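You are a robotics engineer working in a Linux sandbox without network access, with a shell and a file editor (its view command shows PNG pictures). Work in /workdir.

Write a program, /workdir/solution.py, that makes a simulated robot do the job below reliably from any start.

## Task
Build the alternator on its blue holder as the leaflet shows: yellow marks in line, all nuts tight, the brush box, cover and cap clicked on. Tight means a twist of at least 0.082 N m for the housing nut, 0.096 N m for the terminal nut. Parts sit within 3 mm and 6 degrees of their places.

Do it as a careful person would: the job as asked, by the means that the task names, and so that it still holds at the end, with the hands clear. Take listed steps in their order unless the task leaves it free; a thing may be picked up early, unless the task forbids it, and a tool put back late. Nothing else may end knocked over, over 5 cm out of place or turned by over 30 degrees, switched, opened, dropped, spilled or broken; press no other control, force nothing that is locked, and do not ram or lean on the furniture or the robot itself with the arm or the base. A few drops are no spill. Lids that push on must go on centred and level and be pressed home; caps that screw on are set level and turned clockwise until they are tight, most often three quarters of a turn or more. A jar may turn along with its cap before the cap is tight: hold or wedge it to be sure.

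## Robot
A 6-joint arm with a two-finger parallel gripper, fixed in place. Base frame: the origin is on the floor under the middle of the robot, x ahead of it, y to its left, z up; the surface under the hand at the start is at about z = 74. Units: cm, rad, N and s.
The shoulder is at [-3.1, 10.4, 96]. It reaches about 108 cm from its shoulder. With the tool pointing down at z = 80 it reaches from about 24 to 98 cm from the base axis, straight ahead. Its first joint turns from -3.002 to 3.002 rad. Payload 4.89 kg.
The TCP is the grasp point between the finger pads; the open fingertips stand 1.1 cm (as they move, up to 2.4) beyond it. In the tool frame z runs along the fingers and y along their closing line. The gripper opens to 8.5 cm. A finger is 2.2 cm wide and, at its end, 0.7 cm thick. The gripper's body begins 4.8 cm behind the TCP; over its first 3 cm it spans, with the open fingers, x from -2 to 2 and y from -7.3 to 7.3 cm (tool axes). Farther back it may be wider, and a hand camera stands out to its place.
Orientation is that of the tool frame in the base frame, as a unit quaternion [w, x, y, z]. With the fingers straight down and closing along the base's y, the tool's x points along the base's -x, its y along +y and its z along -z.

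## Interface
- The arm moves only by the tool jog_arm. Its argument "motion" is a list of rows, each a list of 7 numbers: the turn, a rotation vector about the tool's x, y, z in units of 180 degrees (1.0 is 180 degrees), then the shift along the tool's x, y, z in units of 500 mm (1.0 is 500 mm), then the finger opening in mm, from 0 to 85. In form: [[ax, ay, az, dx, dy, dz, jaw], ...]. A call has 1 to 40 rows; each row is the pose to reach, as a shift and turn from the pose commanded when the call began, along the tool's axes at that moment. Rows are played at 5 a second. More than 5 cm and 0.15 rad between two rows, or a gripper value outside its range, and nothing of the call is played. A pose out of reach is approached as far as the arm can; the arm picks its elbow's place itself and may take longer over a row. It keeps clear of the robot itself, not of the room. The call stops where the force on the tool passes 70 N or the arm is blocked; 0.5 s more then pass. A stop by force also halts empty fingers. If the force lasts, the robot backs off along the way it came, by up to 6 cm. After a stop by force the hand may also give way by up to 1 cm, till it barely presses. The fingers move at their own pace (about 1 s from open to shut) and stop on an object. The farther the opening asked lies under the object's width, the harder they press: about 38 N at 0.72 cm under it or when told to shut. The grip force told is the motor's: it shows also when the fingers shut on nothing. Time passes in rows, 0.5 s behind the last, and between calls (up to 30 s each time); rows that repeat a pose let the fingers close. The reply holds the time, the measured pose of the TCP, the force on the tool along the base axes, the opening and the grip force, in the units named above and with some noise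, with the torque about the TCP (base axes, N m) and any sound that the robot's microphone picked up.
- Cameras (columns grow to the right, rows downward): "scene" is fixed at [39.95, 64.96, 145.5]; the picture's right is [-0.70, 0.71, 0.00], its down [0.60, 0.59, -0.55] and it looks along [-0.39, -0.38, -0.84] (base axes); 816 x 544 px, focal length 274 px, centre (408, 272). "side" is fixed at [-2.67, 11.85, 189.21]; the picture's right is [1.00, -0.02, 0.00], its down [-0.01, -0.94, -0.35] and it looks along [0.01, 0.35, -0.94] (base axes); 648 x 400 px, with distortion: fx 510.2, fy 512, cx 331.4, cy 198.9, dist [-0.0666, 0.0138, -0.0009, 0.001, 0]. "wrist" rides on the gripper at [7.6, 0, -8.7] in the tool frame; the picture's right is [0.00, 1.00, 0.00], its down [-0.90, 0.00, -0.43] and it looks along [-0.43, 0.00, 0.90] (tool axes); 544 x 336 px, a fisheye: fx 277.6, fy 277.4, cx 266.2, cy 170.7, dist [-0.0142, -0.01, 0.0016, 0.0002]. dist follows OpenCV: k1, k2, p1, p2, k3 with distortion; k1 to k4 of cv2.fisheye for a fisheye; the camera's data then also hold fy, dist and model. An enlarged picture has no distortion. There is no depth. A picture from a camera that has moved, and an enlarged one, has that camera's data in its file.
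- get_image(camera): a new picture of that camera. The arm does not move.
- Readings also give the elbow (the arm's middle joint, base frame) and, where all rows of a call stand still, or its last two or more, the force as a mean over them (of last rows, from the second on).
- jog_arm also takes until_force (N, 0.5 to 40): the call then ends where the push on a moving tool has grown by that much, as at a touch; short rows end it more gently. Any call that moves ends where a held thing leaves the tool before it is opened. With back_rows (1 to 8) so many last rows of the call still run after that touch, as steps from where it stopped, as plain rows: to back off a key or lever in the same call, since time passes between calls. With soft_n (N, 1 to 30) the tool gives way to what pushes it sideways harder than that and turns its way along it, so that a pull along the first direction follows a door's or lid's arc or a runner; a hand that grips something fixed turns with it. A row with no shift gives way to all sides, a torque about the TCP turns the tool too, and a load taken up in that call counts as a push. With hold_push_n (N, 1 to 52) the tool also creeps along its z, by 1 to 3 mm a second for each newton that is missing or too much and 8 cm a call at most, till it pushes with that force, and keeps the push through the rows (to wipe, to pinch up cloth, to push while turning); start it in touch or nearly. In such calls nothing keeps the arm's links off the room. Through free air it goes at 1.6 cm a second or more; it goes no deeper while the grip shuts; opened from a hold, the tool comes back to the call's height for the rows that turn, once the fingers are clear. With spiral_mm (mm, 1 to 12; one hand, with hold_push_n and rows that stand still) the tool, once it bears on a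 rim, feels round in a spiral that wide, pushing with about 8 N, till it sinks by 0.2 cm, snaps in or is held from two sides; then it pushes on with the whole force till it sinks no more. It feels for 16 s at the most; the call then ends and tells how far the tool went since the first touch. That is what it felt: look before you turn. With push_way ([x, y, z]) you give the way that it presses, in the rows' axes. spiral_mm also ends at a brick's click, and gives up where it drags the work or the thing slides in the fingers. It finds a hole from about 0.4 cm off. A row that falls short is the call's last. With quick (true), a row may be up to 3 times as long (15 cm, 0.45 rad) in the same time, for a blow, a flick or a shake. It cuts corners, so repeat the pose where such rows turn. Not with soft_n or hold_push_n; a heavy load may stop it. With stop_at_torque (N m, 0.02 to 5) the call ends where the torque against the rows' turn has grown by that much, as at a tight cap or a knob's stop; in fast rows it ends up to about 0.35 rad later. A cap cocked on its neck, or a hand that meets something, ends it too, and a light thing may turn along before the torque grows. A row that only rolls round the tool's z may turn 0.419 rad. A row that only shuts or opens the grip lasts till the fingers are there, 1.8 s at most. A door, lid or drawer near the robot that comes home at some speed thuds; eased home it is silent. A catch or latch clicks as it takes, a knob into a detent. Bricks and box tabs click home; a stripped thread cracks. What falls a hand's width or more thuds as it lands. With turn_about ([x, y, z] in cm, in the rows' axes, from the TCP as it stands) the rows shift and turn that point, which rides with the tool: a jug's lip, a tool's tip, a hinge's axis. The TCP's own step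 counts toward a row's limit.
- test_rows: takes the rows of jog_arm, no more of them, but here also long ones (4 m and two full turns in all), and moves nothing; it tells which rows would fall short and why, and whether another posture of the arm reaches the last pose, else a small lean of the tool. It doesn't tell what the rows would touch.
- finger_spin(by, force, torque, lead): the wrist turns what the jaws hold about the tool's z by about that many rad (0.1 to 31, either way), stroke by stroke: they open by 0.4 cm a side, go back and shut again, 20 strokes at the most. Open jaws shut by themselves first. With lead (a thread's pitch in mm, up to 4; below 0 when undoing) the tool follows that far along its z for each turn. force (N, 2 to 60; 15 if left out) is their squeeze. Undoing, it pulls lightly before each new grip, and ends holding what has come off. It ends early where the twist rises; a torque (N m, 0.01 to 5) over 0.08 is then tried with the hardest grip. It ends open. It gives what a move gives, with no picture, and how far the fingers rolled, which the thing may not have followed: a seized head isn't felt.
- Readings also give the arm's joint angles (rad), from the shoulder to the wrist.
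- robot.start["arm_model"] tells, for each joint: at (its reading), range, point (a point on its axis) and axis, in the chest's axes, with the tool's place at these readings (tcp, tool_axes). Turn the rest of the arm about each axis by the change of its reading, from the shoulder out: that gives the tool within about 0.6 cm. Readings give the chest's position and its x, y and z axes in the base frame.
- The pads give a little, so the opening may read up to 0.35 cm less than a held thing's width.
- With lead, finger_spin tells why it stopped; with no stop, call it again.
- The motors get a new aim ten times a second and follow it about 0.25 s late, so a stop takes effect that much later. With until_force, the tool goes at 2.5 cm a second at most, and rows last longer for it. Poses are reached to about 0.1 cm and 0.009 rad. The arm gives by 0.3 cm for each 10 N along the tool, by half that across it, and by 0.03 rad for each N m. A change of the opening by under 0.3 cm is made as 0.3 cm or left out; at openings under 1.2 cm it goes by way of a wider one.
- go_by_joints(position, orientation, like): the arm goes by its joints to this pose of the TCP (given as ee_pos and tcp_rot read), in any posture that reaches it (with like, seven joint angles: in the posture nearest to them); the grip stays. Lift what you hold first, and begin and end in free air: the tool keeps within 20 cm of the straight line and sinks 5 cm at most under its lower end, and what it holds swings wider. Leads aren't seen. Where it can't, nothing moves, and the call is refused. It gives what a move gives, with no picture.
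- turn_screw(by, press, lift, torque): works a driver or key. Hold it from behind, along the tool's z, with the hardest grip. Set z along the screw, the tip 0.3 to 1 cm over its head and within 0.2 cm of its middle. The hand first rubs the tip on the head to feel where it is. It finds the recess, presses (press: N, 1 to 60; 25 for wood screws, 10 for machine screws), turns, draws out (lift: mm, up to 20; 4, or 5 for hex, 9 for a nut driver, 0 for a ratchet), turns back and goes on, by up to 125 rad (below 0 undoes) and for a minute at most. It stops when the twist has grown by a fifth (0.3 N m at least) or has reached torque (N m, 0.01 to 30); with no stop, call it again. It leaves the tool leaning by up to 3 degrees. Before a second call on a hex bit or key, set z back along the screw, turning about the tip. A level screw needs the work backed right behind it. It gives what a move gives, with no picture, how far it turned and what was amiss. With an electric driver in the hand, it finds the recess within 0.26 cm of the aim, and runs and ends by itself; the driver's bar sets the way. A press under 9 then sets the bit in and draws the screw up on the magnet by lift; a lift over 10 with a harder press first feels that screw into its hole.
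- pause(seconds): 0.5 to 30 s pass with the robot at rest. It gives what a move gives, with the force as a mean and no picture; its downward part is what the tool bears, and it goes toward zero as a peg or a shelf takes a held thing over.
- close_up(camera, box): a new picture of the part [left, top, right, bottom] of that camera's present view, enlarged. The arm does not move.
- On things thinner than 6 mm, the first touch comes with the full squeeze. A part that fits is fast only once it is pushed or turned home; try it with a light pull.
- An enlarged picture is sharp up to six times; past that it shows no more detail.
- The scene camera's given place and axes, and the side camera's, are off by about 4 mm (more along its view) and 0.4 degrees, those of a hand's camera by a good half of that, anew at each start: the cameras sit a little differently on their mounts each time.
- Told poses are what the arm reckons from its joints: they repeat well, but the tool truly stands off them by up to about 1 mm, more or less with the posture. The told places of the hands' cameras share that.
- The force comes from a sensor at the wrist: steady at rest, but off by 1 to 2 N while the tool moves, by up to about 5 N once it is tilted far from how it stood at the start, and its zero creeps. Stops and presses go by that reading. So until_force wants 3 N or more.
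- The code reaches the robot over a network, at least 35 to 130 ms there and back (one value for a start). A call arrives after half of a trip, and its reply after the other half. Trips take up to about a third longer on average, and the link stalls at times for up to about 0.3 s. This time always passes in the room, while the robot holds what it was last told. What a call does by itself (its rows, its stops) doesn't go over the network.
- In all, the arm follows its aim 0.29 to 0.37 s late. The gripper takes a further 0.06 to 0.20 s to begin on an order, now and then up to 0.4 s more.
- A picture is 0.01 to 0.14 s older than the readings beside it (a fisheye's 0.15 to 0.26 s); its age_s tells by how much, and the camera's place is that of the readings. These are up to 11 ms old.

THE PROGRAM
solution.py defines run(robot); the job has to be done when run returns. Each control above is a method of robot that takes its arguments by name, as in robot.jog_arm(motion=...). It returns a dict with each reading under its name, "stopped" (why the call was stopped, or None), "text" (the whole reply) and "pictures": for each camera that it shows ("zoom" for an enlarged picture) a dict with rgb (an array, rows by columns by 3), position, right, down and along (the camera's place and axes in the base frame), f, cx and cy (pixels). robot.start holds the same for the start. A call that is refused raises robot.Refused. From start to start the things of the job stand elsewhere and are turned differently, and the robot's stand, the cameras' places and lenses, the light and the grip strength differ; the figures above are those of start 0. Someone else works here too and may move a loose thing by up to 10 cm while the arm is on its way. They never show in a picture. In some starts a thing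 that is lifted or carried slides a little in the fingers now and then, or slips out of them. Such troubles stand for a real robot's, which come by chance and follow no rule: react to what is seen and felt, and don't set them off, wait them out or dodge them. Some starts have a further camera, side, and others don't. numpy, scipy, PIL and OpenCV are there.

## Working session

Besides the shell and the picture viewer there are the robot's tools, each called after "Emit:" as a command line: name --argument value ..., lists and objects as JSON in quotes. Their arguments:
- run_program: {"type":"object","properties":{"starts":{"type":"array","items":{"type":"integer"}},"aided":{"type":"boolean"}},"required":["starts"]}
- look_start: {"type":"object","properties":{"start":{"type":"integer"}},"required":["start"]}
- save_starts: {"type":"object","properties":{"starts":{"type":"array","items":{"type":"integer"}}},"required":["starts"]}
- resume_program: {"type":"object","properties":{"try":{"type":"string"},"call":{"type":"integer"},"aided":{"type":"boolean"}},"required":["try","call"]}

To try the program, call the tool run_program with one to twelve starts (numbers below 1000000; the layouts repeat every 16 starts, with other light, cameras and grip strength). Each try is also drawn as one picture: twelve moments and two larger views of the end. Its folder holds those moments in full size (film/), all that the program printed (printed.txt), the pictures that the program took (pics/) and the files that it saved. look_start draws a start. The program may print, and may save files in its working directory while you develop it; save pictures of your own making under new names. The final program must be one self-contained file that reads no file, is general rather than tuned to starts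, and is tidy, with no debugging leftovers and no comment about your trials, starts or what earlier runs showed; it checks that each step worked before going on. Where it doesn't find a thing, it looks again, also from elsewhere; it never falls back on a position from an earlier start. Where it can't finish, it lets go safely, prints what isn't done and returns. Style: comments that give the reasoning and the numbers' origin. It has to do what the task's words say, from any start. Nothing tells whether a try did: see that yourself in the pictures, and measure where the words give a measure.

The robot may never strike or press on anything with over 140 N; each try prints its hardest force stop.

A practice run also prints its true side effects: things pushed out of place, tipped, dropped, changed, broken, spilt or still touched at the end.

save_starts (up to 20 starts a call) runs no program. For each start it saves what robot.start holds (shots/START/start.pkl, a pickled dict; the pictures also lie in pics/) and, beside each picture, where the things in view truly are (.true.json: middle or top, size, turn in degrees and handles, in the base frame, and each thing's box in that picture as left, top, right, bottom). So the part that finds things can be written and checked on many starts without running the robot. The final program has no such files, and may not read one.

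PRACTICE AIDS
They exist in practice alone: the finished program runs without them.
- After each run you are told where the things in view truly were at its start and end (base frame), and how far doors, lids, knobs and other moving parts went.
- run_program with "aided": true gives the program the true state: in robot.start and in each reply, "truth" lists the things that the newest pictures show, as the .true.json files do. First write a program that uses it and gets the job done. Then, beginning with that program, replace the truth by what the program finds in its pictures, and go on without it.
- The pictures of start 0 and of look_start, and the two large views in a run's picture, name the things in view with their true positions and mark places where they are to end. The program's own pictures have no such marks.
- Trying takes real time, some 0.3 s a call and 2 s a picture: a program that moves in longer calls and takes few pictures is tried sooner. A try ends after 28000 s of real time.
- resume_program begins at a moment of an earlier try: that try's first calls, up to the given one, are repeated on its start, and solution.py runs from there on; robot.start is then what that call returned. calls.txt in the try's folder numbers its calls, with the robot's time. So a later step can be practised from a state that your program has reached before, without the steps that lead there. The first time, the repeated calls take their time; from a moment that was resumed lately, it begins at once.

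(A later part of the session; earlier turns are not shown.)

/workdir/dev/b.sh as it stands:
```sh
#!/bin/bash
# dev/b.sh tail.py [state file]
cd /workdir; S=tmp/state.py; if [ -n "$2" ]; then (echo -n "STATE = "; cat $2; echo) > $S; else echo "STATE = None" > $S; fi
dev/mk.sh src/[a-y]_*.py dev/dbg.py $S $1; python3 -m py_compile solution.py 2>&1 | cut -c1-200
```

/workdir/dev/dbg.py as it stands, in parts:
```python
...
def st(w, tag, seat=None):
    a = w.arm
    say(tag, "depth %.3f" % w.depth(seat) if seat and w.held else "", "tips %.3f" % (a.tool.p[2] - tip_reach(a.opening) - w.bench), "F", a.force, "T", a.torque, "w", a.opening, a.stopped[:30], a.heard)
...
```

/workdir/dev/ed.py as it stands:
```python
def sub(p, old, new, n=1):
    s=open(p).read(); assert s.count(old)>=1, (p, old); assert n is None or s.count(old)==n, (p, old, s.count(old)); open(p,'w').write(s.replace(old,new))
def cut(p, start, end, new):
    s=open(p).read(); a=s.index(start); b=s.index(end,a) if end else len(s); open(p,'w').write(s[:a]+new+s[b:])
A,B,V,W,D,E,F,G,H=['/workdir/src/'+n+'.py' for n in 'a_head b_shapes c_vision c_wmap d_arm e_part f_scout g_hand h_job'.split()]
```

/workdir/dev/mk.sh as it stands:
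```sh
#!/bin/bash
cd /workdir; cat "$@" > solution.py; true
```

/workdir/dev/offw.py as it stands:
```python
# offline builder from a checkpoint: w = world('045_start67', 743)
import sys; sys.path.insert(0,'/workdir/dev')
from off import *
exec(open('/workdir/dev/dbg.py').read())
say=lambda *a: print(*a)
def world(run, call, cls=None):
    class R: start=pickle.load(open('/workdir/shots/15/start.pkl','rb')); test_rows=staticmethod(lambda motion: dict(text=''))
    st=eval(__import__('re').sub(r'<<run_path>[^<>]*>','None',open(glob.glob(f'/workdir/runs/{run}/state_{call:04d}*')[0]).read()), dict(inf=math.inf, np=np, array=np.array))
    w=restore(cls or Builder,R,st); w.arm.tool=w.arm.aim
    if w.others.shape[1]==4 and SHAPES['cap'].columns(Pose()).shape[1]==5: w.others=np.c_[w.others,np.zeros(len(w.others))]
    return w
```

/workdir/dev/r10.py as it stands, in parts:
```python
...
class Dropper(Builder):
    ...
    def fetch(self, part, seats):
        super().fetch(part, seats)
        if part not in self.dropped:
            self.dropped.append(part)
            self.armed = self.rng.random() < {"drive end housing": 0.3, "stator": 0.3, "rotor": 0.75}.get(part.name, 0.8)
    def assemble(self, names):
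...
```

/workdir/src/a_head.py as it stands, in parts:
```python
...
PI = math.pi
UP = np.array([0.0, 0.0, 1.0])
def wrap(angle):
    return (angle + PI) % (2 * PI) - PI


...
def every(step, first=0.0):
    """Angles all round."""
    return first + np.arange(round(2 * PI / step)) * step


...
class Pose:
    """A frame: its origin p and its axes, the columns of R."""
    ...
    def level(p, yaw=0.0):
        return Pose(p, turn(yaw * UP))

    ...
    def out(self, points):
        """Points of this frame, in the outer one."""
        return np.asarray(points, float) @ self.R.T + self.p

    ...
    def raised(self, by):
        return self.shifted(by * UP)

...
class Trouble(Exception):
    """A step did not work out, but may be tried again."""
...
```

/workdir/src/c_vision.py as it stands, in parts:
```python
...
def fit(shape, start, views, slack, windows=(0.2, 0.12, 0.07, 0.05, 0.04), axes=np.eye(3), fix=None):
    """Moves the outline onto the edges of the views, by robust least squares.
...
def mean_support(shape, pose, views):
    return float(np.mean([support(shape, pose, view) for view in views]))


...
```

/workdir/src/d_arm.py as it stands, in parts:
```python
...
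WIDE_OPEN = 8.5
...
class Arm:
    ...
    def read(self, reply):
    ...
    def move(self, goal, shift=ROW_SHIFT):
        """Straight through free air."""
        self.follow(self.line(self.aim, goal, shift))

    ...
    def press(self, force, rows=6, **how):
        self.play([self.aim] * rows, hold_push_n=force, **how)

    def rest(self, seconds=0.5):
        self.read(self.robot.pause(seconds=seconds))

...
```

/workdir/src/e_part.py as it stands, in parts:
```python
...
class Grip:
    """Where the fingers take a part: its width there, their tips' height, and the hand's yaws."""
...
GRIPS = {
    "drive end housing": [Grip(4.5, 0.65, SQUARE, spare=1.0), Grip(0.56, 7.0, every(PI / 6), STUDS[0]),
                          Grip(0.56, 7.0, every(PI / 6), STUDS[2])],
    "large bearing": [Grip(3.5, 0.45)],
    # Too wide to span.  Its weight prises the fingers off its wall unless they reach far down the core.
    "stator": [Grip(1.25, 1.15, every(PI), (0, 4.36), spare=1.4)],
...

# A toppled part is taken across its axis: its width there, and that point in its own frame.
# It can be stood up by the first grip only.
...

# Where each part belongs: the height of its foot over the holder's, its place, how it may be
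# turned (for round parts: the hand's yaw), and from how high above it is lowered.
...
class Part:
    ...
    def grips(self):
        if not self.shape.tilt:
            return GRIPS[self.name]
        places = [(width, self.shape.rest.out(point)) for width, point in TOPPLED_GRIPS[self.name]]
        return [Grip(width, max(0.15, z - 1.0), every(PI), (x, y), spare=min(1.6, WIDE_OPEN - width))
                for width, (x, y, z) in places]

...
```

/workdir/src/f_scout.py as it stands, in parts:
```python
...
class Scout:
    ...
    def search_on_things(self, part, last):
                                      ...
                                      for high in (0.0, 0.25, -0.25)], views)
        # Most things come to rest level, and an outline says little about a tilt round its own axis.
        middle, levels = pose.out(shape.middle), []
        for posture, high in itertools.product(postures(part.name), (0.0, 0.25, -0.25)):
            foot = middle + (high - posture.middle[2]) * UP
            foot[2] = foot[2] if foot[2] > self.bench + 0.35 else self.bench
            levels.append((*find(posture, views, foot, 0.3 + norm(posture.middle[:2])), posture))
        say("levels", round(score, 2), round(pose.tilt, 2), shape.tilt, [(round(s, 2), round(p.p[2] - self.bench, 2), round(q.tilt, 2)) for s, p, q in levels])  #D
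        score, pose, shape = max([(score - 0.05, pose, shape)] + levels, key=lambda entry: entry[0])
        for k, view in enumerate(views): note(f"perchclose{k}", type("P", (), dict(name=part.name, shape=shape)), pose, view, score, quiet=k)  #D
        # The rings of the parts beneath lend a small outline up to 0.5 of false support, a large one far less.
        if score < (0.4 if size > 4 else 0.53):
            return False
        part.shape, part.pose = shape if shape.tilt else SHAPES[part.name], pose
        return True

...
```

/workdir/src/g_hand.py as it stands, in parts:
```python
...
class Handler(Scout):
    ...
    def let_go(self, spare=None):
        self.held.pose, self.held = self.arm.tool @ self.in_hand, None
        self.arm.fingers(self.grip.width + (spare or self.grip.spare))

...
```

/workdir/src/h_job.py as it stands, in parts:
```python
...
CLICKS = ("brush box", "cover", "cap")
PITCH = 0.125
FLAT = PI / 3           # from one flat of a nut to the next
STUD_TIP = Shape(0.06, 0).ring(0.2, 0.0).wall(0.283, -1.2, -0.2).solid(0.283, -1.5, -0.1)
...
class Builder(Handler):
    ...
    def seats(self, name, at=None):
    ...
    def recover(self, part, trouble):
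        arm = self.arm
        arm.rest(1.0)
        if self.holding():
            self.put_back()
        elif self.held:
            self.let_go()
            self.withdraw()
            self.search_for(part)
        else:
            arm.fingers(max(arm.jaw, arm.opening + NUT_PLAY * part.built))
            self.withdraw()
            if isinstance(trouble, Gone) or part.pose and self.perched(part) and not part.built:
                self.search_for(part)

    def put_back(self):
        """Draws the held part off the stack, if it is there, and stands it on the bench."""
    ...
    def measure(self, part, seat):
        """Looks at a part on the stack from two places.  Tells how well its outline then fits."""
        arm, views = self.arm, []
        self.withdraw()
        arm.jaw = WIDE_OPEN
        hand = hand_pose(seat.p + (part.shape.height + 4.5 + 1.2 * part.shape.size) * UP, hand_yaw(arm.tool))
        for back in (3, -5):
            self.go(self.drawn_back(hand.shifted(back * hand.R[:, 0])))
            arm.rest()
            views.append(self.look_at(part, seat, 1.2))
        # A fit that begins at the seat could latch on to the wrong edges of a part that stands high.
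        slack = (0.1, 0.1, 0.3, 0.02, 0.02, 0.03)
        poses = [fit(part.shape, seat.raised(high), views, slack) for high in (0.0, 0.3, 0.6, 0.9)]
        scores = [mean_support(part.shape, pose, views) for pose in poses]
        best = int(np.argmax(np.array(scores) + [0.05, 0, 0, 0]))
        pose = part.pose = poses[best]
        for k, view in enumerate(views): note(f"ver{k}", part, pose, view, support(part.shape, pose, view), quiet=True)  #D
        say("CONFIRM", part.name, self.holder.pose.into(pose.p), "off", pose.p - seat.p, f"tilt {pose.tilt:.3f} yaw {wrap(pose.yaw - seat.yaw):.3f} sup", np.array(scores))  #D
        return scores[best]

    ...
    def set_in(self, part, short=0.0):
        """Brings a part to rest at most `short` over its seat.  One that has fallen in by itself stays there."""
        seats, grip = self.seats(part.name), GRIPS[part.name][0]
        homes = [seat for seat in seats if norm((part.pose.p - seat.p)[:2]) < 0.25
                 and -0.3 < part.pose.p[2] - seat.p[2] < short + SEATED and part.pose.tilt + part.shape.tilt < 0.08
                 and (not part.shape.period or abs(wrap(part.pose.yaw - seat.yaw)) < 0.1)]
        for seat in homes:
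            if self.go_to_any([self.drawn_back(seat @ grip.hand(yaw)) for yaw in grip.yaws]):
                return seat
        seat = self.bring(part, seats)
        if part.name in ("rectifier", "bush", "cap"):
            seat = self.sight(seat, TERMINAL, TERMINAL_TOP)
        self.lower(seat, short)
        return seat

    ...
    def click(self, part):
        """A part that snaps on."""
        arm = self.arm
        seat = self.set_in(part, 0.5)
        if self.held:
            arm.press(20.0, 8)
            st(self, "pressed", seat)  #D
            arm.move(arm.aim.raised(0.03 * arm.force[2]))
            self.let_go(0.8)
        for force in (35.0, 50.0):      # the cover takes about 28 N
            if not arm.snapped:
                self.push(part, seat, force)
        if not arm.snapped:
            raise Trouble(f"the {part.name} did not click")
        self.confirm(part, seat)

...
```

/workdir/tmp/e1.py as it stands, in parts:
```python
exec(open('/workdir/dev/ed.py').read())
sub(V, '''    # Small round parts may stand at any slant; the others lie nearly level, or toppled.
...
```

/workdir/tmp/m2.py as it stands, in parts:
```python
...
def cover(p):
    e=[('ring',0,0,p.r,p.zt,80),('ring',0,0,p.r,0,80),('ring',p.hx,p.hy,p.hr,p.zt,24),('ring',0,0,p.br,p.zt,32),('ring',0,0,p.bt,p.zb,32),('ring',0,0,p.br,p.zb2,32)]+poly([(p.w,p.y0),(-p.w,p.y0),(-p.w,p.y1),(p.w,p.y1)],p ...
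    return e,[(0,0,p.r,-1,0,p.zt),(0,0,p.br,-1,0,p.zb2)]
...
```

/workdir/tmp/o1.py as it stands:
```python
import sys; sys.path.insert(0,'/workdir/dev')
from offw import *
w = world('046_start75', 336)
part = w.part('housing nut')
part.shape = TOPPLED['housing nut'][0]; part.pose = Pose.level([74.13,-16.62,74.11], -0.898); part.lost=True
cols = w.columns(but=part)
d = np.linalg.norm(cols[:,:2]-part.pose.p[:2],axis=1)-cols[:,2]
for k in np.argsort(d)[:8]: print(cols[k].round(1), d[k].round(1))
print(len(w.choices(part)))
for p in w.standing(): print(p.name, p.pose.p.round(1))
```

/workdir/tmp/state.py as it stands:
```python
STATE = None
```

```bash
cd /workdir && cat > tmp/e2.py <<'EOF'
exec(open('/workdir/dev/ed.py').read())
cut(E, '# A toppled part is taken across its axis', '# Where each part belongs', '''# Where a toppled part is taken: its width there, that point in its own frame, and the hand's yaw.
# It can be stood up by the first grip only, which closes across its axis.
TOPPLED_GRIPS = {
    "rotor": [(1.2, (0, 0, 12.0), 0), (7.4, (0, 0, 6.7), 0)],
    "sleeve": [(3.3, (0, 0, 0.42), 0)],
    "housing nut": [(1.37, (0, 0, 0.55), 0), (1.11, (0, 0, 0.55), PI / 2)],
    "regulator": [(3.4, (0, 0, 0.45), 0)],
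    "brush box": [(3.7, (0, -0.71, 0.85), 0)],
    "bush": [(2.08, (0, 0, 1.9), 0)],
    "terminal nut": [(1.63, (0, 0, 0.45), 0), (0.9, (0, 0, 0.45), PI / 2)],
    "cap": [(1.49, (0, 0, 0.8), 0), (1.5, (0, 0, 0.76), PI / 2)],
}

''')
sub(E, '''        places = [(width, self.shape.rest.out(point)) for width, point in TOPPLED_GRIPS[self.name]]
        return [Grip(width, max(0.15, z - 1.0), every(PI), (x, y), spare=min(1.6, WIDE_OPEN - width))
                for width, (x, y, z) in places]''', '''        places = [(width, self.shape.rest.out(point), yaw) for width, point, yaw in TOPPLED_GRIPS[self.name]]
        return [Grip(width, max(0.15, z - 1.0), every(PI, yaw), (x, y), spare=min(1.6, WIDE_OPEN - width))
                for width, (x, y, z), yaw in places]''')
sub(F, '''        score, pose, shape = max([(score - 0.05, pose, shape)] + levels, key=lambda entry: entry[0])
''', '''        # At a false height, the outline of a part on its head can mimic an upright one.
        score, pose, shape = max([(score - 0.05, pose, shape)] + levels,
                                 key=lambda entry: entry[0] - 0.1 * (entry[2].tilt == PI))
''')
sub(H, '''PITCH = 0.125
''', '''# Of the 0.105 rad that a part may be turned.  Past 0.04, the bush no longer fits between stud and cover.
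TURN_PLAY, COVER_PLAY = 0.06, 0.025
PITCH = 0.125
''')
sub(H, '''        # A fit that begins at the seat could latch on to the wrong edges of a part that stands high.
        slack = (0.1, 0.1, 0.3, 0.02, 0.02, 0.03)
        poses = [fit(part.shape, seat.raised(high), views, slack) for high in (0.0, 0.3, 0.6, 0.9)]
        scores = [mean_support(part.shape, pose, views) for pose in poses]
        best = int(np.argmax(np.array(scores) + [0.05, 0, 0, 0]))
''', '''        # A fit that begins at the seat could latch on to the wrong edges of a part that stands high or turned.
        starts = ((0.0, 0.0), (0.3, 0.0), (0.6, 0.0), (0.9, 0.0), (0.1, 0.06), (0.1, -0.06))
        poses = [fit(part.shape, seat @ Pose.level(high * UP, yaw), views, (0.1, 0.1, 0.3, 0.02, 0.02, 0.03))
                 for high, yaw in starts[:6 if part.name in CLICKS else 4]]
        scores = [mean_support(part.shape, pose, views) for pose in poses]
        best = int(np.argmax([scores[0] + 0.05] + scores[1:]))
''')
sub(H, '''        seats, grip = self.seats(part.name), GRIPS[part.name][0]
        homes''', '''        seats, grip = self.seats(part.name), GRIPS[part.name][0]
        play = COVER_PLAY if part.name == "cover" else TURN_PLAY
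        homes''')
sub(H, "abs(wrap(part.pose.yaw - seat.yaw)) < 0.1)]", "abs(wrap(part.pose.yaw - seat.yaw)) < play)]")
sub(H, '''        if self.held:
            arm.press(20.0, 8)
            st(self, "pressed", seat)  #D
            arm.move(arm.aim.raised(0.03 * arm.force[2]))
            self.let_go(0.8)
        for force''', '''        if self.held:
            arm.press(20.0, 8)
            st(self, "pressed", seat)  #D
            arm.move(arm.aim.raised(0.03 * arm.force[2]))
            self.let_go(0.8)
        if part.name == "cover" and not arm.snapped:
            self.measure(part, seat)
            say("cover turned by", wrap(part.pose.yaw - seat.yaw))  #D
            if abs(wrap(part.pose.yaw - seat.yaw)) > COVER_PLAY:
                raise Trouble("the cover's hole is not centred on the terminal stud")
        for force''')
EOF
python3 tmp/e2.py; python3 tmp/o1.py 2>&1 | sed -n 9p; grep -h -B1 -A3 "pressed" runs/046_start7[4569]/log.txt | grep -A3 -B1 "pressed.* w 3.3" | cut -c1-170 | head -20; grep -h "pressed.* w 3.3" runs/03[4-9]*/log.txt runs/04[0-5]*/log.txt | cut -c1-150 | head -40
```

```text
4
[815 1433s] hand cover [61.9   -7.551 86.308] -1.567 tilt 0.003 sup 0.84 d=[0. 0. 0.] r=[0. 0. 0.]
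[816 1436s] pressed depth 0.137 tips 16.158 F [-1.56  1.98 17.19] T [0.13 0.18 0.01] w 3.37  
[822 1446s] SOUND heard: snap
[822 1446s] pushed  tips 16.690 F [-4.22  2.28 28.54] T [ 0.03  0.26 -0.01] w 0.0  snap
[822 1446s]    over seat 0.26 snap
--
[719 1323s] SOUND heard: snap
[719 1323s] pressed depth 0.100 tips 15.637 F [-1.72 -1.61 16.76] T [-0.09  0.34  0.01] w 3.36  snap
[728 1334s] CONFIRM cover [-0.003  0.079 12.089] off [ 0.018 -0.033  0.059] tilt 0.002 yaw 0.007 sup [0.895 0.895 0.896 0.896]
[732 1342s] look bush [73.541  1.119 74.028] 0.0 tilt 0.000 sup 0.96 
[735 1349s] gripped bush 2.07 [0.46 0.32 0.51] [-0.011  0.001 -0.057] lean 0.0
--
[724 1271s] hand cover [45.463 48.968 86.308] -0.788 tilt 0.005 sup 0.79 d=[0. 0. 0.] r=[0. 0. 0.]
[725 1274s] pressed depth 0.127 tips 15.937 F [-1.79 -0.98 16.99] T [-0.2   0.19  0.02] w 3.36  
[731 1285s] SOUND heard: snap
[731 1285s] pushed  tips 16.660 F [-4.66 -2.18 28.16] T [-0.36  0.06  0.01] w 0.0  snap
[731 1285s]    over seat 0.23 snap
[947 1717s] pressed depth 0.161 tips 15.727 F [-3.36  1.13 17.37] T [-0.01  0.03  0.03] w 3.36  grep: runs/03[4-9]*/log.txt: No such file or directory
```

```bash
cd /workdir && cat > tmp/e3.py <<'EOF'
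exec(open('/workdir/dev/ed.py').read())
cut(H, '''        if self.held:
            arm.press(20.0, 8)''', '''        for force in (35.0, 50.0)''', '''        if self.held and part.name != "cover":
            arm.press(20.0, 8)
            st(self, "pressed", seat)  #D
            arm.move(arm.aim.raised(0.03 * arm.force[2]))
        if self.held:
            self.let_go(0.8)
        if part.name == "cover" and not arm.snapped:
            self.measure(part, seat)
            say("cover turned by", wrap(part.pose.yaw - seat.yaw))  #D
            if abs(wrap(part.pose.yaw - seat.yaw)) > COVER_PLAY:
                raise Trouble("the cover's hole is not centred on the terminal stud")
''')
sub(H, '''        """A part that snaps on."""''', '''        """A part that snaps on.  That is for good, so the cover, which has least play, is measured before."""''')
EOF
python3 tmp/e3.py; grep -n "def click" -A26 src/h_job.py; cp -r src old/src_1600; dev/b.sh dev/r0.py; cat dev/r0.py
```

```text
242:    def click(self, part):
243-        """A part that snaps on.  That is for good, so the cover, which has least play, is measured before."""
244-        arm = self.arm
245-        seat = self.set_in(part, 0.5)
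246-        if self.held and part.name != "cover":
247-            arm.press(20.0, 8)
248-            st(self, "pressed", seat)  #D
249-            arm.move(arm.aim.raised(0.03 * arm.force[2]))
250-        if self.held:
251-            self.let_go(0.8)
252-        if part.name == "cover" and not arm.snapped:
253-            self.measure(part, seat)
254-            say("cover turned by", wrap(part.pose.yaw - seat.yaw))  #D
255-            if abs(wrap(part.pose.yaw - seat.yaw)) > COVER_PLAY:
256-                raise Trouble("the cover's hole is not centred on the terminal stud")
257-        for force in (35.0, 50.0):      # the cover takes about 28 N
258-            if not arm.snapped:
259-                self.push(part, seat, force)
260-        if not arm.snapped:
261-            raise Trouble(f"the {part.name} did not click")
262-        self.confirm(part, seat)
263-
264-    def nut_hand(self, nut):
265-        """The hand on two of a nut's flats, rolled back as far as it may be."""
266-        grip = GRIPS[nut.name][0]
267-        hand = Pose.level(nut.pose.p, nut.pose.yaw) @ grip.hand(grip.yaws[0])
268-        low = self.sweep(nut.stud)[0] - 0.1
```

```bash
cd /workdir && python3 - <<'EOF'
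s=open('dev/r10.py').read()
s=s.replace('''{"drive end housing": 0.3, "stator": 0.3, "rotor": 0.75}.get(part.name, 0.8)''','''{"drive end housing": 0.6, "stator": 0.9, "rotor": 0.75}.get(part.name, 0.7)
            if part.name == "cover" and self.rng.random() < 0.6:
                self.armed = False; self.bias = self.bias @ Pose.level((0, 0, 0), self.rng.choice([-0.06, 0.05])); say("COVER SPUN")''')
open('dev/r10.py','w').write(s)
EOF
dev/b.sh dev/r10.py; rm -rf runs/045_* runs/044_* runs/043_* runs/042_*
```

```text
(no output)
```

Emit:
run_program --starts '[80,81,82,83,84,85,86,87]' --aided true

```text
start 80: the program ran to its end; ended at 1347 s after 774 calls; force stops 0; side effects: none; picture: runs/047_start80/film.png
truly, at the start (base frame, cm): drive end housing middle [1.6, 38.5, 78.9], turned 67.0 degrees; large bearing middle [8.3, 68.2, 74.5], turned 77.0 degrees; wound stator middle [-17.7, 52.4, 76.2], turned 0.0 degrees; small rotor middle [-31.0, 52.9, 80.9], turned -44.0 degrees; small bearing middle [33.8, 35.9, 74.4], turned 52.0 degrees; bearing sleeve middle [-11.9, 36.3, 74.5], turned 49.0 degrees; slip ring housing middle [-37.2, 73.3, 79.0], turned -137.0 degrees; small rectifier middle [28.1, 54.9, 75.0], turned -149.0 degrees; blue regulator middle [15.6, 44.1, 75.0], turned 48.0 degrees; terminal bush middle [12.7, 58.7, 75.2], turned -32.0 degrees; housing nut middle [17.0, 33.1, 74.5], turned 56.0 degrees; housing nut middle [15.8, 50.9, 74.5], turned 43.0 degrees; housing nut middle [35.4, 74.1, 74.5], turned -45.0 degrees; housing nut middle [25.9, 47.2, 74.5], turned -178.0 degrees; brush box middle [37.9, 61.5, 75.0], turned -144.0 degrees; end cover middle [32.4, 83.1, 76.3], turned 171.0 degrees
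truly, at the end (base frame, cm): drive end housing middle [2.8, 56.7, 82.5], turned 0.0 degrees; large bearing middle [2.5, 56.7, 78.6], turned 46.0 degrees; wound stator middle [2.5, 56.7, 81.8], turned 14.0 degrees; small rotor middle [2.5, 56.7, 81.9], turned -74.0 degrees; small bearing middle [2.5, 56.7, 85.0], turned 82.0 degrees; bearing sleeve middle [2.5, 56.7, 85.0], turned -8.0 degrees; slip ring housing middle [2.5, 56.7, 87.5], turned 1.0 degrees; small rectifier middle [2.5, 57.9, 87.1], turned 1.0 degrees; blue regulator middle [2.5, 53.1, 87.1], turned 1.0 degrees; terminal bush middle [5.8, 55.5, 89.3], turned -59.0 degrees; housing nut middle [17.0, 33.1, 74.5], turned 56.0 degrees; housing nut middle [6.8, 61.1, 87.1], turned -105.0 degrees; housing nut middle [35.4, 74.1, 74.5], turned -45.0 degrees; housing nut middle [-2.3, 52.9, 87.1], turned -157.0 degrees; brush box middle [2.5, 56.0, 88.2], turned 0.0 degrees; end cover middle [28.3, 87.2, 76.3], turned 168.0 degrees
Trying again: dropped on purpose.
Done: drive end housing.
Done: large bearing.
Trying again: dropped on purpose.
Done: stator.
Trying again: dropped on purpose.
Done: rotor.
Done: small bearing.
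Trying again: dropped on purpose.
Done: sleeve.
Done: slip ring housing.
Trying again: dropped on purpose.
Done: housing nut.
Done: regulator.
Done: rectifier.
Done: brush box.
Trying again: dropped on purpose.
Done: bush.
Trying again: dropped on purpose.
Done: terminal nut.
Trying again: dropped on purpose.
Done: cap.

start 81: the program ran to its end; ended at 2664 s after 1363 calls; force stops 0; side effects: none; picture: runs/047_start81/film.png
truly, at the start (base frame, cm): drive end housing middle [26.1, 37.8, 78.9], turned -61.0 degrees; large bearing middle [77.8, 34.5, 74.5], turned 165.0 degrees; wound stator middle [26.2, 65.4, 76.2], turned -69.0 degrees; small rotor middle [41.7, 55.2, 80.9], turned -100.0 degrees; small bearing middle [46.7, 13.6, 74.4], turned 80.0 degrees; bearing sleeve middle [35.5, 44.7, 74.5], turned 162.0 degrees; slip ring housing middle [2.7, 60.9, 79.0], turned -108.0 degrees; small rectifier middle [65.0, 36.6, 75.0], turned 162.0 degrees; blue regulator middle [52.9, 57.1, 75.0], turned -38.0 degrees; terminal bush middle [60.9, 19.6, 75.2], turned -132.0 degrees; housing nut middle [60.1, 25.6, 74.5], turned 150.0 degrees; housing nut middle [89.8, 18.7, 74.5], turned -126.0 degrees; housing nut middle [33.8, 29.0, 74.5], turned 71.0 degrees; housing nut middle [66.9, 26.5, 74.5], turned -65.0 degrees; brush box middle [46.8, 33.3, 75.0], turned 112.0 degrees; end cover middle [75.9, 17.7, 76.3], turned 38.0 degrees
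truly, at the end (base frame, cm): drive end housing middle [49.2, 45.2, 82.5], turned -45.0 degrees; large bearing middle [49.0, 45.4, 78.6], turned 167.0 degrees; wound stator middle [49.0, 45.4, 81.8], turned -141.0 degrees; small rotor middle [49.0, 45.4, 81.9], turned -74.0 degrees; small bearing middle [49.0, 45.4, 85.0], turned 141.0 degrees; bearing sleeve middle [49.0, 45.4, 85.0], turned 148.0 degrees; slip ring housing middle [48.9, 45.4, 87.5], turned -45.0 degrees; small rectifier middle [49.9, 46.4, 87.1], turned -45.0 degrees; blue regulator middle [25.1, 57.3, 74.7], turned -60.0 degrees; terminal bush middle [50.4, 42.2, 89.2], turned -13.0 degrees; housing nut middle [42.9, 46.2, 87.1], turned -144.0 degrees; housing nut middle [89.8, 18.7, 74.5], turned -126.0 degrees; housing nut middle [55.1, 45.4, 87.1], turned 29.0 degrees; housing nut middle [66.9, 26.5, 74.5], turned -65.0 degrees; brush box middle [46.6, 44.4, 87.1], turned -67.0 degrees; end cover middle [48.9, 45.4, 88.4], turned -45.0 degrees
Trying again: the fingers cannot get at what seems to be the regulator.
Trying again: dropped on purpose.
Done: drive end housing.
Trying again: dropped on purpose.
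Trying again: the fingers did not get the large bearing.
Done: large bearing.
Trying again: dropped on purpose.
Done: stator.
Trying again: dropped on purpose.
Done: rotor.
Done: small bearing.
Done: sleeve.
Done: slip ring housing.
Trying again: dropped on purpose.
Trying again: dropped on purpose.
Done: housing nut.
Trying again: dropped on purpose.
Trying again: the part slipped out of the fingers.
Trying again: dropped on purpose.
Done: rectifier.
Trying again: dropped on purpose.
Trying again: the fingers cannot get at what seems to be the brush box.
Trying again: the fingers cannot get at what seems to be the brush box.
Trying again: the fingers cannot get at what seems to be the brush box.
Trying again: the fingers cannot get at what seems to be the brush box.
Trying again: the brush box is not where it was.
Trying again: the fingers cannot get at what seems to be the brush box.
Trying again: the fingers cannot get at what seems to be the brush box.
Trying again: the fingers cannot get at what seems to be the brush box.
Trying again: dropped on purpose.
Done: cover.
Trying again: dropped on purpose.
Done: bush.
Done: terminal nut.
Trying again: dropped on purpose.
Done: cap.

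start 82: the program ran to its end; ended at 2194 s after 1194 calls; force stops 0; side effects: none; picture: runs/047_start82/film.png
truly, at the start (base frame, cm): drive end housing middle [59.1, 10.2, 78.9], turned -90.0 degrees; large bearing middle [40.2, -21.8, 74.5], turned -29.0 degrees; wound stator middle [40.2, 26.9, 76.2], turned 24.0 degrees; small rotor middle [35.2, 8.5, 80.9], turned -75.0 degrees; small bearing middle [39.8, -55.0, 74.4], turned -4.0 degrees; bearing sleeve middle [43.7, -49.7, 74.5], turned -14.0 degrees; slip ring housing middle [65.0, 29.8, 79.0], turned -23.0 degrees; small rectifier middle [47.5, -10.3, 75.0], turned 33.0 degrees; blue regulator middle [54.6, -32.5, 75.0], turned 150.0 degrees; terminal bush middle [61.6, -47.3, 75.2], turned -161.0 degrees; housing nut middle [58.2, -42.2, 74.5], turned -150.0 degrees; housing nut middle [49.2, -18.4, 74.5], turned -175.0 degrees; housing nut middle [50.1, -37.3, 74.5], turned -168.0 degrees; housing nut middle [63.3, -34.5, 74.5], turned -102.0 degrees; brush box middle [46.0, -28.4, 75.0], turned 123.0 degrees; end cover middle [78.6, -41.2, 76.3], turned -96.0 degrees
truly, at the end (base frame, cm): drive end housing middle [61.7, -12.8, 82.5], turned -90.0 degrees; large bearing middle [61.8, -12.5, 78.6], turned -11.0 degrees; wound stator middle [61.8, -12.4, 81.8], turned -42.0 degrees; small rotor middle [61.8, -12.5, 81.9], turned -120.0 degrees; small bearing middle [61.8, -12.5, 85.0], turned -6.0 degrees; bearing sleeve middle [61.8, -12.5, 85.0], turned 31.0 degrees; slip ring housing middle [61.7, -12.5, 87.5], turned -89.0 degrees; small rectifier middle [63.2, -12.0, 87.8], turned -70.0 degrees; blue regulator middle [58.1, -12.5, 87.1], turned -89.0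 degrees; terminal bush middle [60.5, -15.8, 89.2], turned 159.0 degrees; housing nut middle [58.2, -42.2, 74.5], turned -150.0 degrees; housing nut middle [66.1, -16.8, 87.1], turned 90.0 degrees; housing nut middle [50.1, -37.3, 74.5], turned -168.0 degrees; housing nut middle [57.9, -7.7, 87.1], turned -145.0 degrees; brush box middle [61.0, -12.5, 88.2], turned -90.0 degrees; end cover middle [61.7, -12.5, 88.4], turned -88.0 degrees
Trying again: dropped on purpose.
Done: drive end housing.
Done: large bearing.
Trying again: dropped on purpose.
Done: stator.
Trying again: dropped on purpose.
Done: rotor.
Trying again: the part slipped out of the fingers.
Done: small bearing.
Done: sleeve.
Trying again: dropped on purpose.
Done: slip ring housing.
Trying again: dropped on purpose.
Trying again: dropped on purpose.
Done: housing nut.
Done: regulator.
Trying again: dropped on purpose.
Done: brush box.
Trying again: the cover's hole is not centred on the terminal stud.
Trying again: the fingers cannot get at what seems to be the cover.
Trying again: the fingers cannot get at what seems to be the cover.
Trying again: dropped on purpose.
Trying again: the bush stopped 1.6 cm short of its seat.
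Trying again: the bush stopped 1.6 cm short of its seat.
Trying again: the bush stopped 1.6 cm short of its seat.
Trying again: the bush stopped 1.6 cm short of its seat.
Trying again: the bush stopped 1.7 cm short of its seat.
Done: bush.
Done: terminal nut.
Done: cap.

start 83: the program ran to its end; ended at 1759 s after 996 calls; force stops 0; side effects: none; picture: runs/047_start83/film.png
truly, at the start (base frame, cm): drive end housing middle [41.0, 7.2, 78.9], turned -125.0 degrees; large bearing middle [58.8, 15.8, 74.5], turned 174.0 degrees; wound stator middle [42.8, 42.3, 76.2], turned 11.0 degrees; small rotor middle [69.2, 11.8, 81.2], turned -123.0 degrees; small bearing middle [73.4, -32.1, 74.4], turned 82.0 degrees; bearing sleeve middle [71.3, 2.2, 74.5], turned 101.0 degrees; slip ring housing middle [59.5, 34.9, 79.0], turned 64.0 degrees; small rectifier middle [67.5, -24.1, 75.0], turned -11.0 degrees; blue regulator middle [53.5, -35.2, 75.0], turned -155.0 degrees; terminal bush middle [54.5, -26.8, 75.2], turned -178.0 degrees; housing nut middle [35.1, -35.4, 74.5], turned -178.0 degrees; housing nut middle [71.3, -5.0, 74.5], turned 150.0 degrees; housing nut middle [63.7, -15.7, 74.5], turned -74.0 degrees; housing nut middle [43.2, -31.9, 74.5], turned 28.0 degrees; brush box middle [60.8, -35.2, 75.0], turned 156.0 degrees; end cover middle [75.3, -44.2, 76.3], turned -15.0 degrees
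truly, at the end (base frame, cm): drive end housing middle [61.7, -2.8, 82.5], turned -90.0 degrees; large bearing middle [61.8, -2.5, 78.6], turned 144.0 degrees; wound stator middle [61.8, -2.5, 81.8], turned -5.0 degrees; small rotor middle [61.8, -2.5, 81.9], turned 176.0 degrees; small bearing middle [61.7, -2.5, 85.0], turned 144.0 degrees; bearing sleeve middle [61.7, -2.5, 85.0], turned 63.0 degrees; slip ring housing middle [61.7, -2.5, 87.5], turned -89.0 degrees; small rectifier middle [63.0, -2.5, 87.1], turned -89.0 degrees; blue regulator middle [58.2, -2.5, 87.1], turned -89.0 degrees; terminal bush middle [60.5, -5.8, 89.2], turned -154.0 degrees; housing nut middle [35.1, -35.4, 74.5], turned -178.0 degrees; housing nut middle [51.6, -17.7, 74.5], turned 132.0 degrees; housing nut middle [63.0, -8.3, 75.3], turned -90.0 degrees; housing nut middle [43.2, -31.9, 74.5], turned 28.0 degrees; brush box middle [61.0, -2.5, 88.2], turned -90.0 degrees; end cover middle [61.7, -2.5, 88.4], turned -89.0 degrees
Trying again: dropped on purpose.
Done: drive end housing.
Trying again: dropped on purpose.
Done: large bearing.
Trying again: the part slipped out of the fingers.
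Done: stator.
Trying again: dropped on purpose.
Done: rotor.
Trying again: dropped on purpose.
Done: small bearing.
Trying again: dropped on purpose.
Done: sleeve.
Trying again: dropped on purpose.
Done: slip ring housing.
Trying again: dropped on purpose.
Trying again: the housing nut is not where it was.
Trying again: the housing nut is not where it was.
Trying again: the housing nut is not where it was.
Trying again: the housing nut is not where it was.
Trying again: the housing nut is not where it was.
Trying again: the housing nut is not where it was.
Trying again: the housing nut is not where it was.
Trying again: the housing nut is not where it was.
Trying again: dropped on purpose.
Done: regulator.
Trying again: dropped on purpose.
Done: rectifier.
Trying again: dropped on purpose.
Done: brush box.
Trying again: the cover's hole is not centred on the terminal stud.
Done: cover.
Done: bush.
Trying again: dropped on purpose.
Done: terminal nut.
Trying again: dropped on purpose.
Done: cap.

start 84: the program ran to its end; ended at 1420 s after 870 calls; force stops 0; side effects: none; picture: runs/047_start84/film.png
truly, at the start (base frame, cm): drive end housing middle [26.3, 56.8, 78.9], turned -110.0 degrees; large bearing middle [35.9, 30.0, 74.5], turned 34.0 degrees; wound stator middle [8.5, 66.7, 76.2], turned 21.0 degrees; small rotor middle [43.3, 39.0, 80.9], turned 39.0 degrees; small bearing middle [34.1, 48.3, 74.4], turned 125.0 degrees; bearing sleeve middle [28.0, 40.4, 74.5], turned 32.0 degrees; slip ring housing middle [34.9, 86.1, 79.0], turned 154.0 degrees; small rectifier middle [64.6, 39.7, 75.0], turned -37.0 degrees; blue regulator middle [41.9, 21.6, 75.0], turned 125.0 degrees; terminal bush middle [33.4, 34.5, 75.2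], turned 37.0 degrees; housing nut middle [72.1, 23.1, 74.5], turned 40.0 degrees; housing nut middle [50.7, 58.2, 74.5], turned 101.0 degrees; housing nut middle [51.7, 27.4, 74.5], turned 124.0 degrees; housing nut middle [58.9, 31.9, 74.5], turned 165.0 degrees; brush box middle [56.7, 14.4, 75.0], turned -92.0 degrees; end cover middle [82.9, 33.9, 76.3], turned -21.0 degrees
truly, at the end (base frame, cm): drive end housing middle [45.6, 48.8, 82.5], turned -45.0 degrees; large bearing middle [45.4, 48.9, 78.6], turned 8.0 degrees; wound stator middle [45.4, 49.0, 81.8], turned -33.0 degrees; small rotor middle [45.4, 48.9, 81.9], turned 78.0 degrees; small bearing middle [45.4, 49.0, 85.0], turned 138.0 degrees; bearing sleeve middle [45.4, 49.0, 85.0], turned 40.0 degrees; slip ring housing middle [45.4, 49.0, 87.5], turned -44.0 degrees; small rectifier middle [46.3, 49.9, 87.1], turned -44.0 degrees; blue regulator middle [43.0, 46.4, 87.1], turned 136.0 degrees; terminal bush middle [46.8, 45.7, 89.2], turned 37.0 degrees; housing nut middle [72.1, 23.1, 74.5], turned 40.0 degrees; housing nut middle [51.5, 49.0, 87.1], turned 34.0 degrees; housing nut middle [51.7, 27.4, 74.5], turned 124.0 degrees; housing nut middle [39.3, 49.7, 87.1], turned -18.0 degrees; brush box middle [44.9, 48.4, 88.2], turned -43.0 degrees; end cover middle [45.4, 49.0, 88.4], turned -44.0 degrees
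Trying again: dropped on purpose.
Done: drive end housing.
Trying again: dropped on purpose.
Done: large bearing.
Trying again: dropped on purpose.
Done: stator.
Trying again: dropped on purpose.
Done: rotor.
Done: small bearing.
Trying again: dropped on purpose.
Done: sleeve.
Trying again: the part slipped out of the fingers.
Trying again: dropped on purpose.
Done: slip ring housing.
Trying again: dropped on purpose.
Done: housing nut.
Trying again: dropped on purpose.
Done: regulator.
Done: rectifier.
Done: brush box.
Trying again: dropped on purpose.
Done: cover.
Trying again: the bush is not where it was.
Trying again: dropped on purpose.
Done: bush.
Trying again: dropped on purpose.
Done: terminal nut.
Done: cap.

start 85: the program ran to its end; ended at 1038 s after 528 calls; force stops 0; side effects: none; picture: runs/047_start85/film.png
truly, at the start (base frame, cm): drive end housing middle [25.7, 49.1, 78.9], turned -112.0 degrees; large bearing middle [40.1, 43.5, 74.5], turned 120.0 degrees; wound stator middle [16.0, 65.5, 76.2], turned -136.0 degrees; small rotor middle [33.1, 66.3, 80.9], turned -34.0 degrees; small bearing middle [49.9, 35.7, 74.4], turned -69.0 degrees; bearing sleeve middle [46.4, 69.3, 74.5], turned -126.0 degrees; slip ring housing middle [23.9, 91.6, 79.0], turned 107.0 degrees; small rectifier middle [58.7, 44.7, 75.0], turned -36.0 degrees; blue regulator middle [64.4, 26.0, 75.0], turned 162.0 degrees; terminal bush middle [76.2, 52.8, 75.2], turned -62.0 degrees; housing nut middle [52.0, 40.7, 74.5], turned -141.0 degrees; housing nut middle [64.9, 50.7, 74.5], turned -14.0 degrees; housing nut middle [53.7, 31.3, 74.5], turned -29.0 degrees; housing nut middle [62.8, 54.3, 74.5], turned -51.0 degrees; brush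 box middle [42.1, 28.4, 75.0], turned 137.0 degrees; end cover middle [85.2, 48.2, 76.3], turned -36.0 degrees
truly, at the end (base frame, cm): drive end housing middle [45.6, 55.8, 82.5], turned -45.0 degrees; large bearing middle [45.4, 56.0, 78.6], turned 107.0 degrees; wound stator middle [45.4, 56.0, 81.8], turned -179.0 degrees; small rotor middle [45.3, 56.0, 81.9], turned -31.0 degrees; small bearing middle [45.4, 56.0, 85.0], turned -39.0 degrees; bearing sleeve middle [45.4, 62.6, 75.3], turned -33.0 degrees; slip ring housing middle [23.9, 91.6, 79.0], turned 107.0 degrees; small rectifier middle [58.7, 44.7, 75.0], turned -36.0 degrees; blue regulator middle [64.4, 26.0, 75.0], turned 162.0 degrees; terminal bush middle [76.2, 52.8, 75.2], turned -62.0 degrees; housing nut middle [52.0, 40.7, 74.5], turned -141.0 degrees; housing nut middle [72.6, 40.3, 74.5], turned -23.0 degrees; housing nut middle [53.7, 31.3, 74.5], turned -29.0 degrees; housing nut middle [78.9, 29.8, 74.5], turned -73.0 degrees; brush box middle [42.1, 28.4, 75.0], turned 137.0 degrees; end cover middle [85.2, 48.2, 76.3], turned -36.0 degrees
Done: drive end housing.
Trying again: dropped on purpose.
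Done: large bearing.
Trying again: dropped on purpose.
Done: stator.
Trying again: dropped on purpose.
Done: rotor.
Done: small bearing.
Trying again: dropped on purpose.
Trying again: the fingers cannot get at what seems to be the sleeve.
Trying again: the fingers cannot get at what seems to be the sleeve.
Trying again: the sleeve is not where it was.
Trying again: the sleeve is not where it was.
Trying again: the sleeve is not where it was.
Trying again: the sleeve is not where it was.
Trying again: the sleeve is not where it was.
Trying again: the fingers cannot get at what seems to be the sleeve.
Stopped, as the sleeve would not go in.

start 86: the program ran to its end; ended at 1607 s after 870 calls; force stops 0; side effects: none; picture: runs/047_start86/film.png
truly, at the start (base frame, cm): drive end housing middle [20.9, 56.2, 78.9], turned 122.0 degrees; large bearing middle [60.4, 30.1, 74.5], turned -85.0 degrees; wound stator middle [12.6, 77.4, 76.2], turned 174.0 degrees; small rotor middle [47.7, 63.5, 80.9], turned -44.0 degrees; small bearing middle [74.3, 27.9, 74.4], turned 131.0 degrees; bearing sleeve middle [58.1, 13.1, 74.5], turned 154.0 degrees; slip ring housing middle [38.1, 88.4, 79.0], turned 87.0 degrees; small rectifier middle [67.6, 43.3, 75.0], turned 53.0 degrees; blue regulator middle [49.6, 26.8, 75.0], turned -50.0 degrees; terminal bush middle [64.2, 23.6, 75.2], turned 141.0 degrees; housing nut middle [39.6, 32.8, 74.5], turned -46.0 degrees; housing nut middle [59.7, 57.3, 74.5], turned 1.0 degrees; housing nut middle [33.9, 32.9, 74.5], turned -127.0 degrees; housing nut middle [35.6, 51.2, 74.5], turned -53.0 degrees; brush box middle [38.8, 43.4, 75.0], turned -85.0 degrees; end cover middle [85.9, 29.9, 76.3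], turned 129.0 degrees
truly, at the end (base frame, cm): drive end housing middle [49.1, 52.2, 82.5], turned -45.0 degrees; large bearing middle [48.9, 52.5, 78.6], turned -37.0 degrees; wound stator middle [49.0, 52.5, 81.8], turned 140.0 degrees; small rotor middle [48.9, 52.5, 81.9], turned -22.0 degrees; small bearing middle [48.9, 52.5, 85.0], turned 161.0 degrees; bearing sleeve middle [48.9, 52.4, 85.0], turned -159.0 degrees; slip ring housing middle [48.9, 52.4, 87.5], turned -44.0 degrees; small rectifier middle [49.8, 53.4, 87.1], turned -44.0 degrees; blue regulator middle [46.3, 49.9, 87.1], turned -44.0 degrees; terminal bush middle [50.4, 49.1, 89.2], turned 179.0 degrees; housing nut middle [39.6, 32.8, 74.5], turned -46.0 degrees; housing nut middle [55.1, 52.5, 87.1], turned 154.0 degrees; housing nut middle [33.9, 32.9, 74.5], turned -127.0 degrees; housing nut middle [42.8, 53.2, 87.1], turned -139.0 degrees; brush box middle [48.4, 51.9, 88.2], turned -44.0 degrees; end cover middle [48.9, 52.4, 88.4], turned -44.0 degrees
Trying again: dropped on purpose.
Done: drive end housing.
Trying again: dropped on purpose.
Done: large bearing.
Trying again: dropped on purpose.
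Done: stator.
Trying again: dropped on purpose.
Done: rotor.
Done: small bearing.
Trying again: dropped on purpose.
Done: sleeve.
Trying again: dropped on purpose.
Done: slip ring housing.
Trying again: dropped on purpose.
Trying again: the housing nut is not where it was.
Trying again: dropped on purpose.
Trying again: the housing nut is not where it was.
Trying again: the housing nut is not where it was.
Trying again: the housing nut is not where it was.
Done: housing nut.
Done: regulator.
Trying again: dropped on purpose.
Done: rectifier.
Done: brush box.
Trying again: the cover's hole is not centred on the terminal stud.
Done: cover.
Done: bush.
Trying again: dropped on purpose.
Done: terminal nut.
Done: cap.

start 87: the program ran to its end; ended at 1339 s after 735 calls; force stops 0; side effects: none; picture: runs/047_start87/film.png
truly, at the start (base frame, cm): drive end housing middle [39.9, 41.2, 78.9], turned -139.0 degrees; large bearing middle [59.9, 30.3, 74.5], turned -156.0 degrees; wound stator middle [30.5, 73.7, 76.2], turned -25.0 degrees; small rotor middle [57.7, 53.3, 80.9], turned -96.0 degrees; small bearing middle [70.0, 22.7, 74.4], turned -44.0 degrees; bearing sleeve middle [77.0, 24.9, 74.5], turned 55.0 degrees; slip ring housing middle [34.9, 58.1, 79.0], turned -38.0 degrees; small rectifier middle [72.3, 38.5, 75.0], turned 153.0 degrees; blue regulator middle [84.4, 24.6, 75.0], turned -38.0 degrees; terminal bush middle [61.6, 9.0, 75.2], turned 177.0 degrees; housing nut middle [80.7, 28.2, 74.5], turned 114.0 degrees; housing nut middle [48.0, 23.5, 74.5], turned -12.0 degrees; housing nut middle [65.1, 18.9, 74.5], turned -165.0 degrees; housing nut middle [69.2, 49.6, 74.5], turned 50.0 degrees; brush box middle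 [62.7, 0.5, 75.0], turned 81.0 degrees; end cover middle [95.5, 31.0, 76.3], turned 64.0 degrees
truly, at the end (base frame, cm): drive end housing middle [56.2, 45.2, 82.5], turned -45.0 degrees; large bearing middle [56.0, 45.4, 78.6], turned -141.0 degrees; wound stator middle [56.0, 45.3, 81.8], turned -32.0 degrees; small rotor middle [56.0, 45.4, 81.9], turned -88.0 degrees; small bearing middle [56.0, 45.4, 85.0], turned -3.0 degrees; bearing sleeve middle [56.0, 45.3, 85.0], turned 95.0 degrees; slip ring housing middle [56.0, 45.4, 87.5], turned -44.0 degrees; small rectifier middle [56.9, 46.3, 87.1], turned -44.0 degrees; blue regulator middle [53.5, 42.8, 87.1], turned -44.0 degrees; terminal bush middle [57.5, 42.0, 89.3], turned -147.0 degrees; housing nut middle [80.7, 28.2, 74.5], turned 114.0 degrees; housing nut middle [49.9, 46.1, 87.1], turned 33.0 degrees; housing nut middle [65.1, 18.9, 74.5], turned -165.0 degrees; housing nut middle [62.1, 45.4, 87.1], turned -153.0 degrees; brush box middle [55.5, 44.9, 88.2], turned -44.0 degrees; end cover middle [56.0, 45.4, 88.4], turned -44.0 degrees
Done: drive end housing.
Trying again: dropped on purpose.
Done: large bearing.
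Trying again: dropped on purpose.
Done: stator.
Done: rotor.
Trying again: dropped on purpose.
Done: small bearing.
Trying again: dropped on purpose.
Done: sleeve.
Trying again: dropped on purpose.
Done: slip ring housing.
Trying again: dropped on purpose.
Done: housing nut.
Trying again: dropped on purpose.
Done: regulator.
Trying again: the part slipped out of the fingers.
Trying again: the part slipped out of the fingers.
Done: rectifier.
Done: brush box.
Trying again: the part slipped out of the fingers.
Done: cover.
Trying again: dropped on purpose.
Done: bush.
Done: terminal nut.
Trying again: dropped on purpose.
Done: cap.
```

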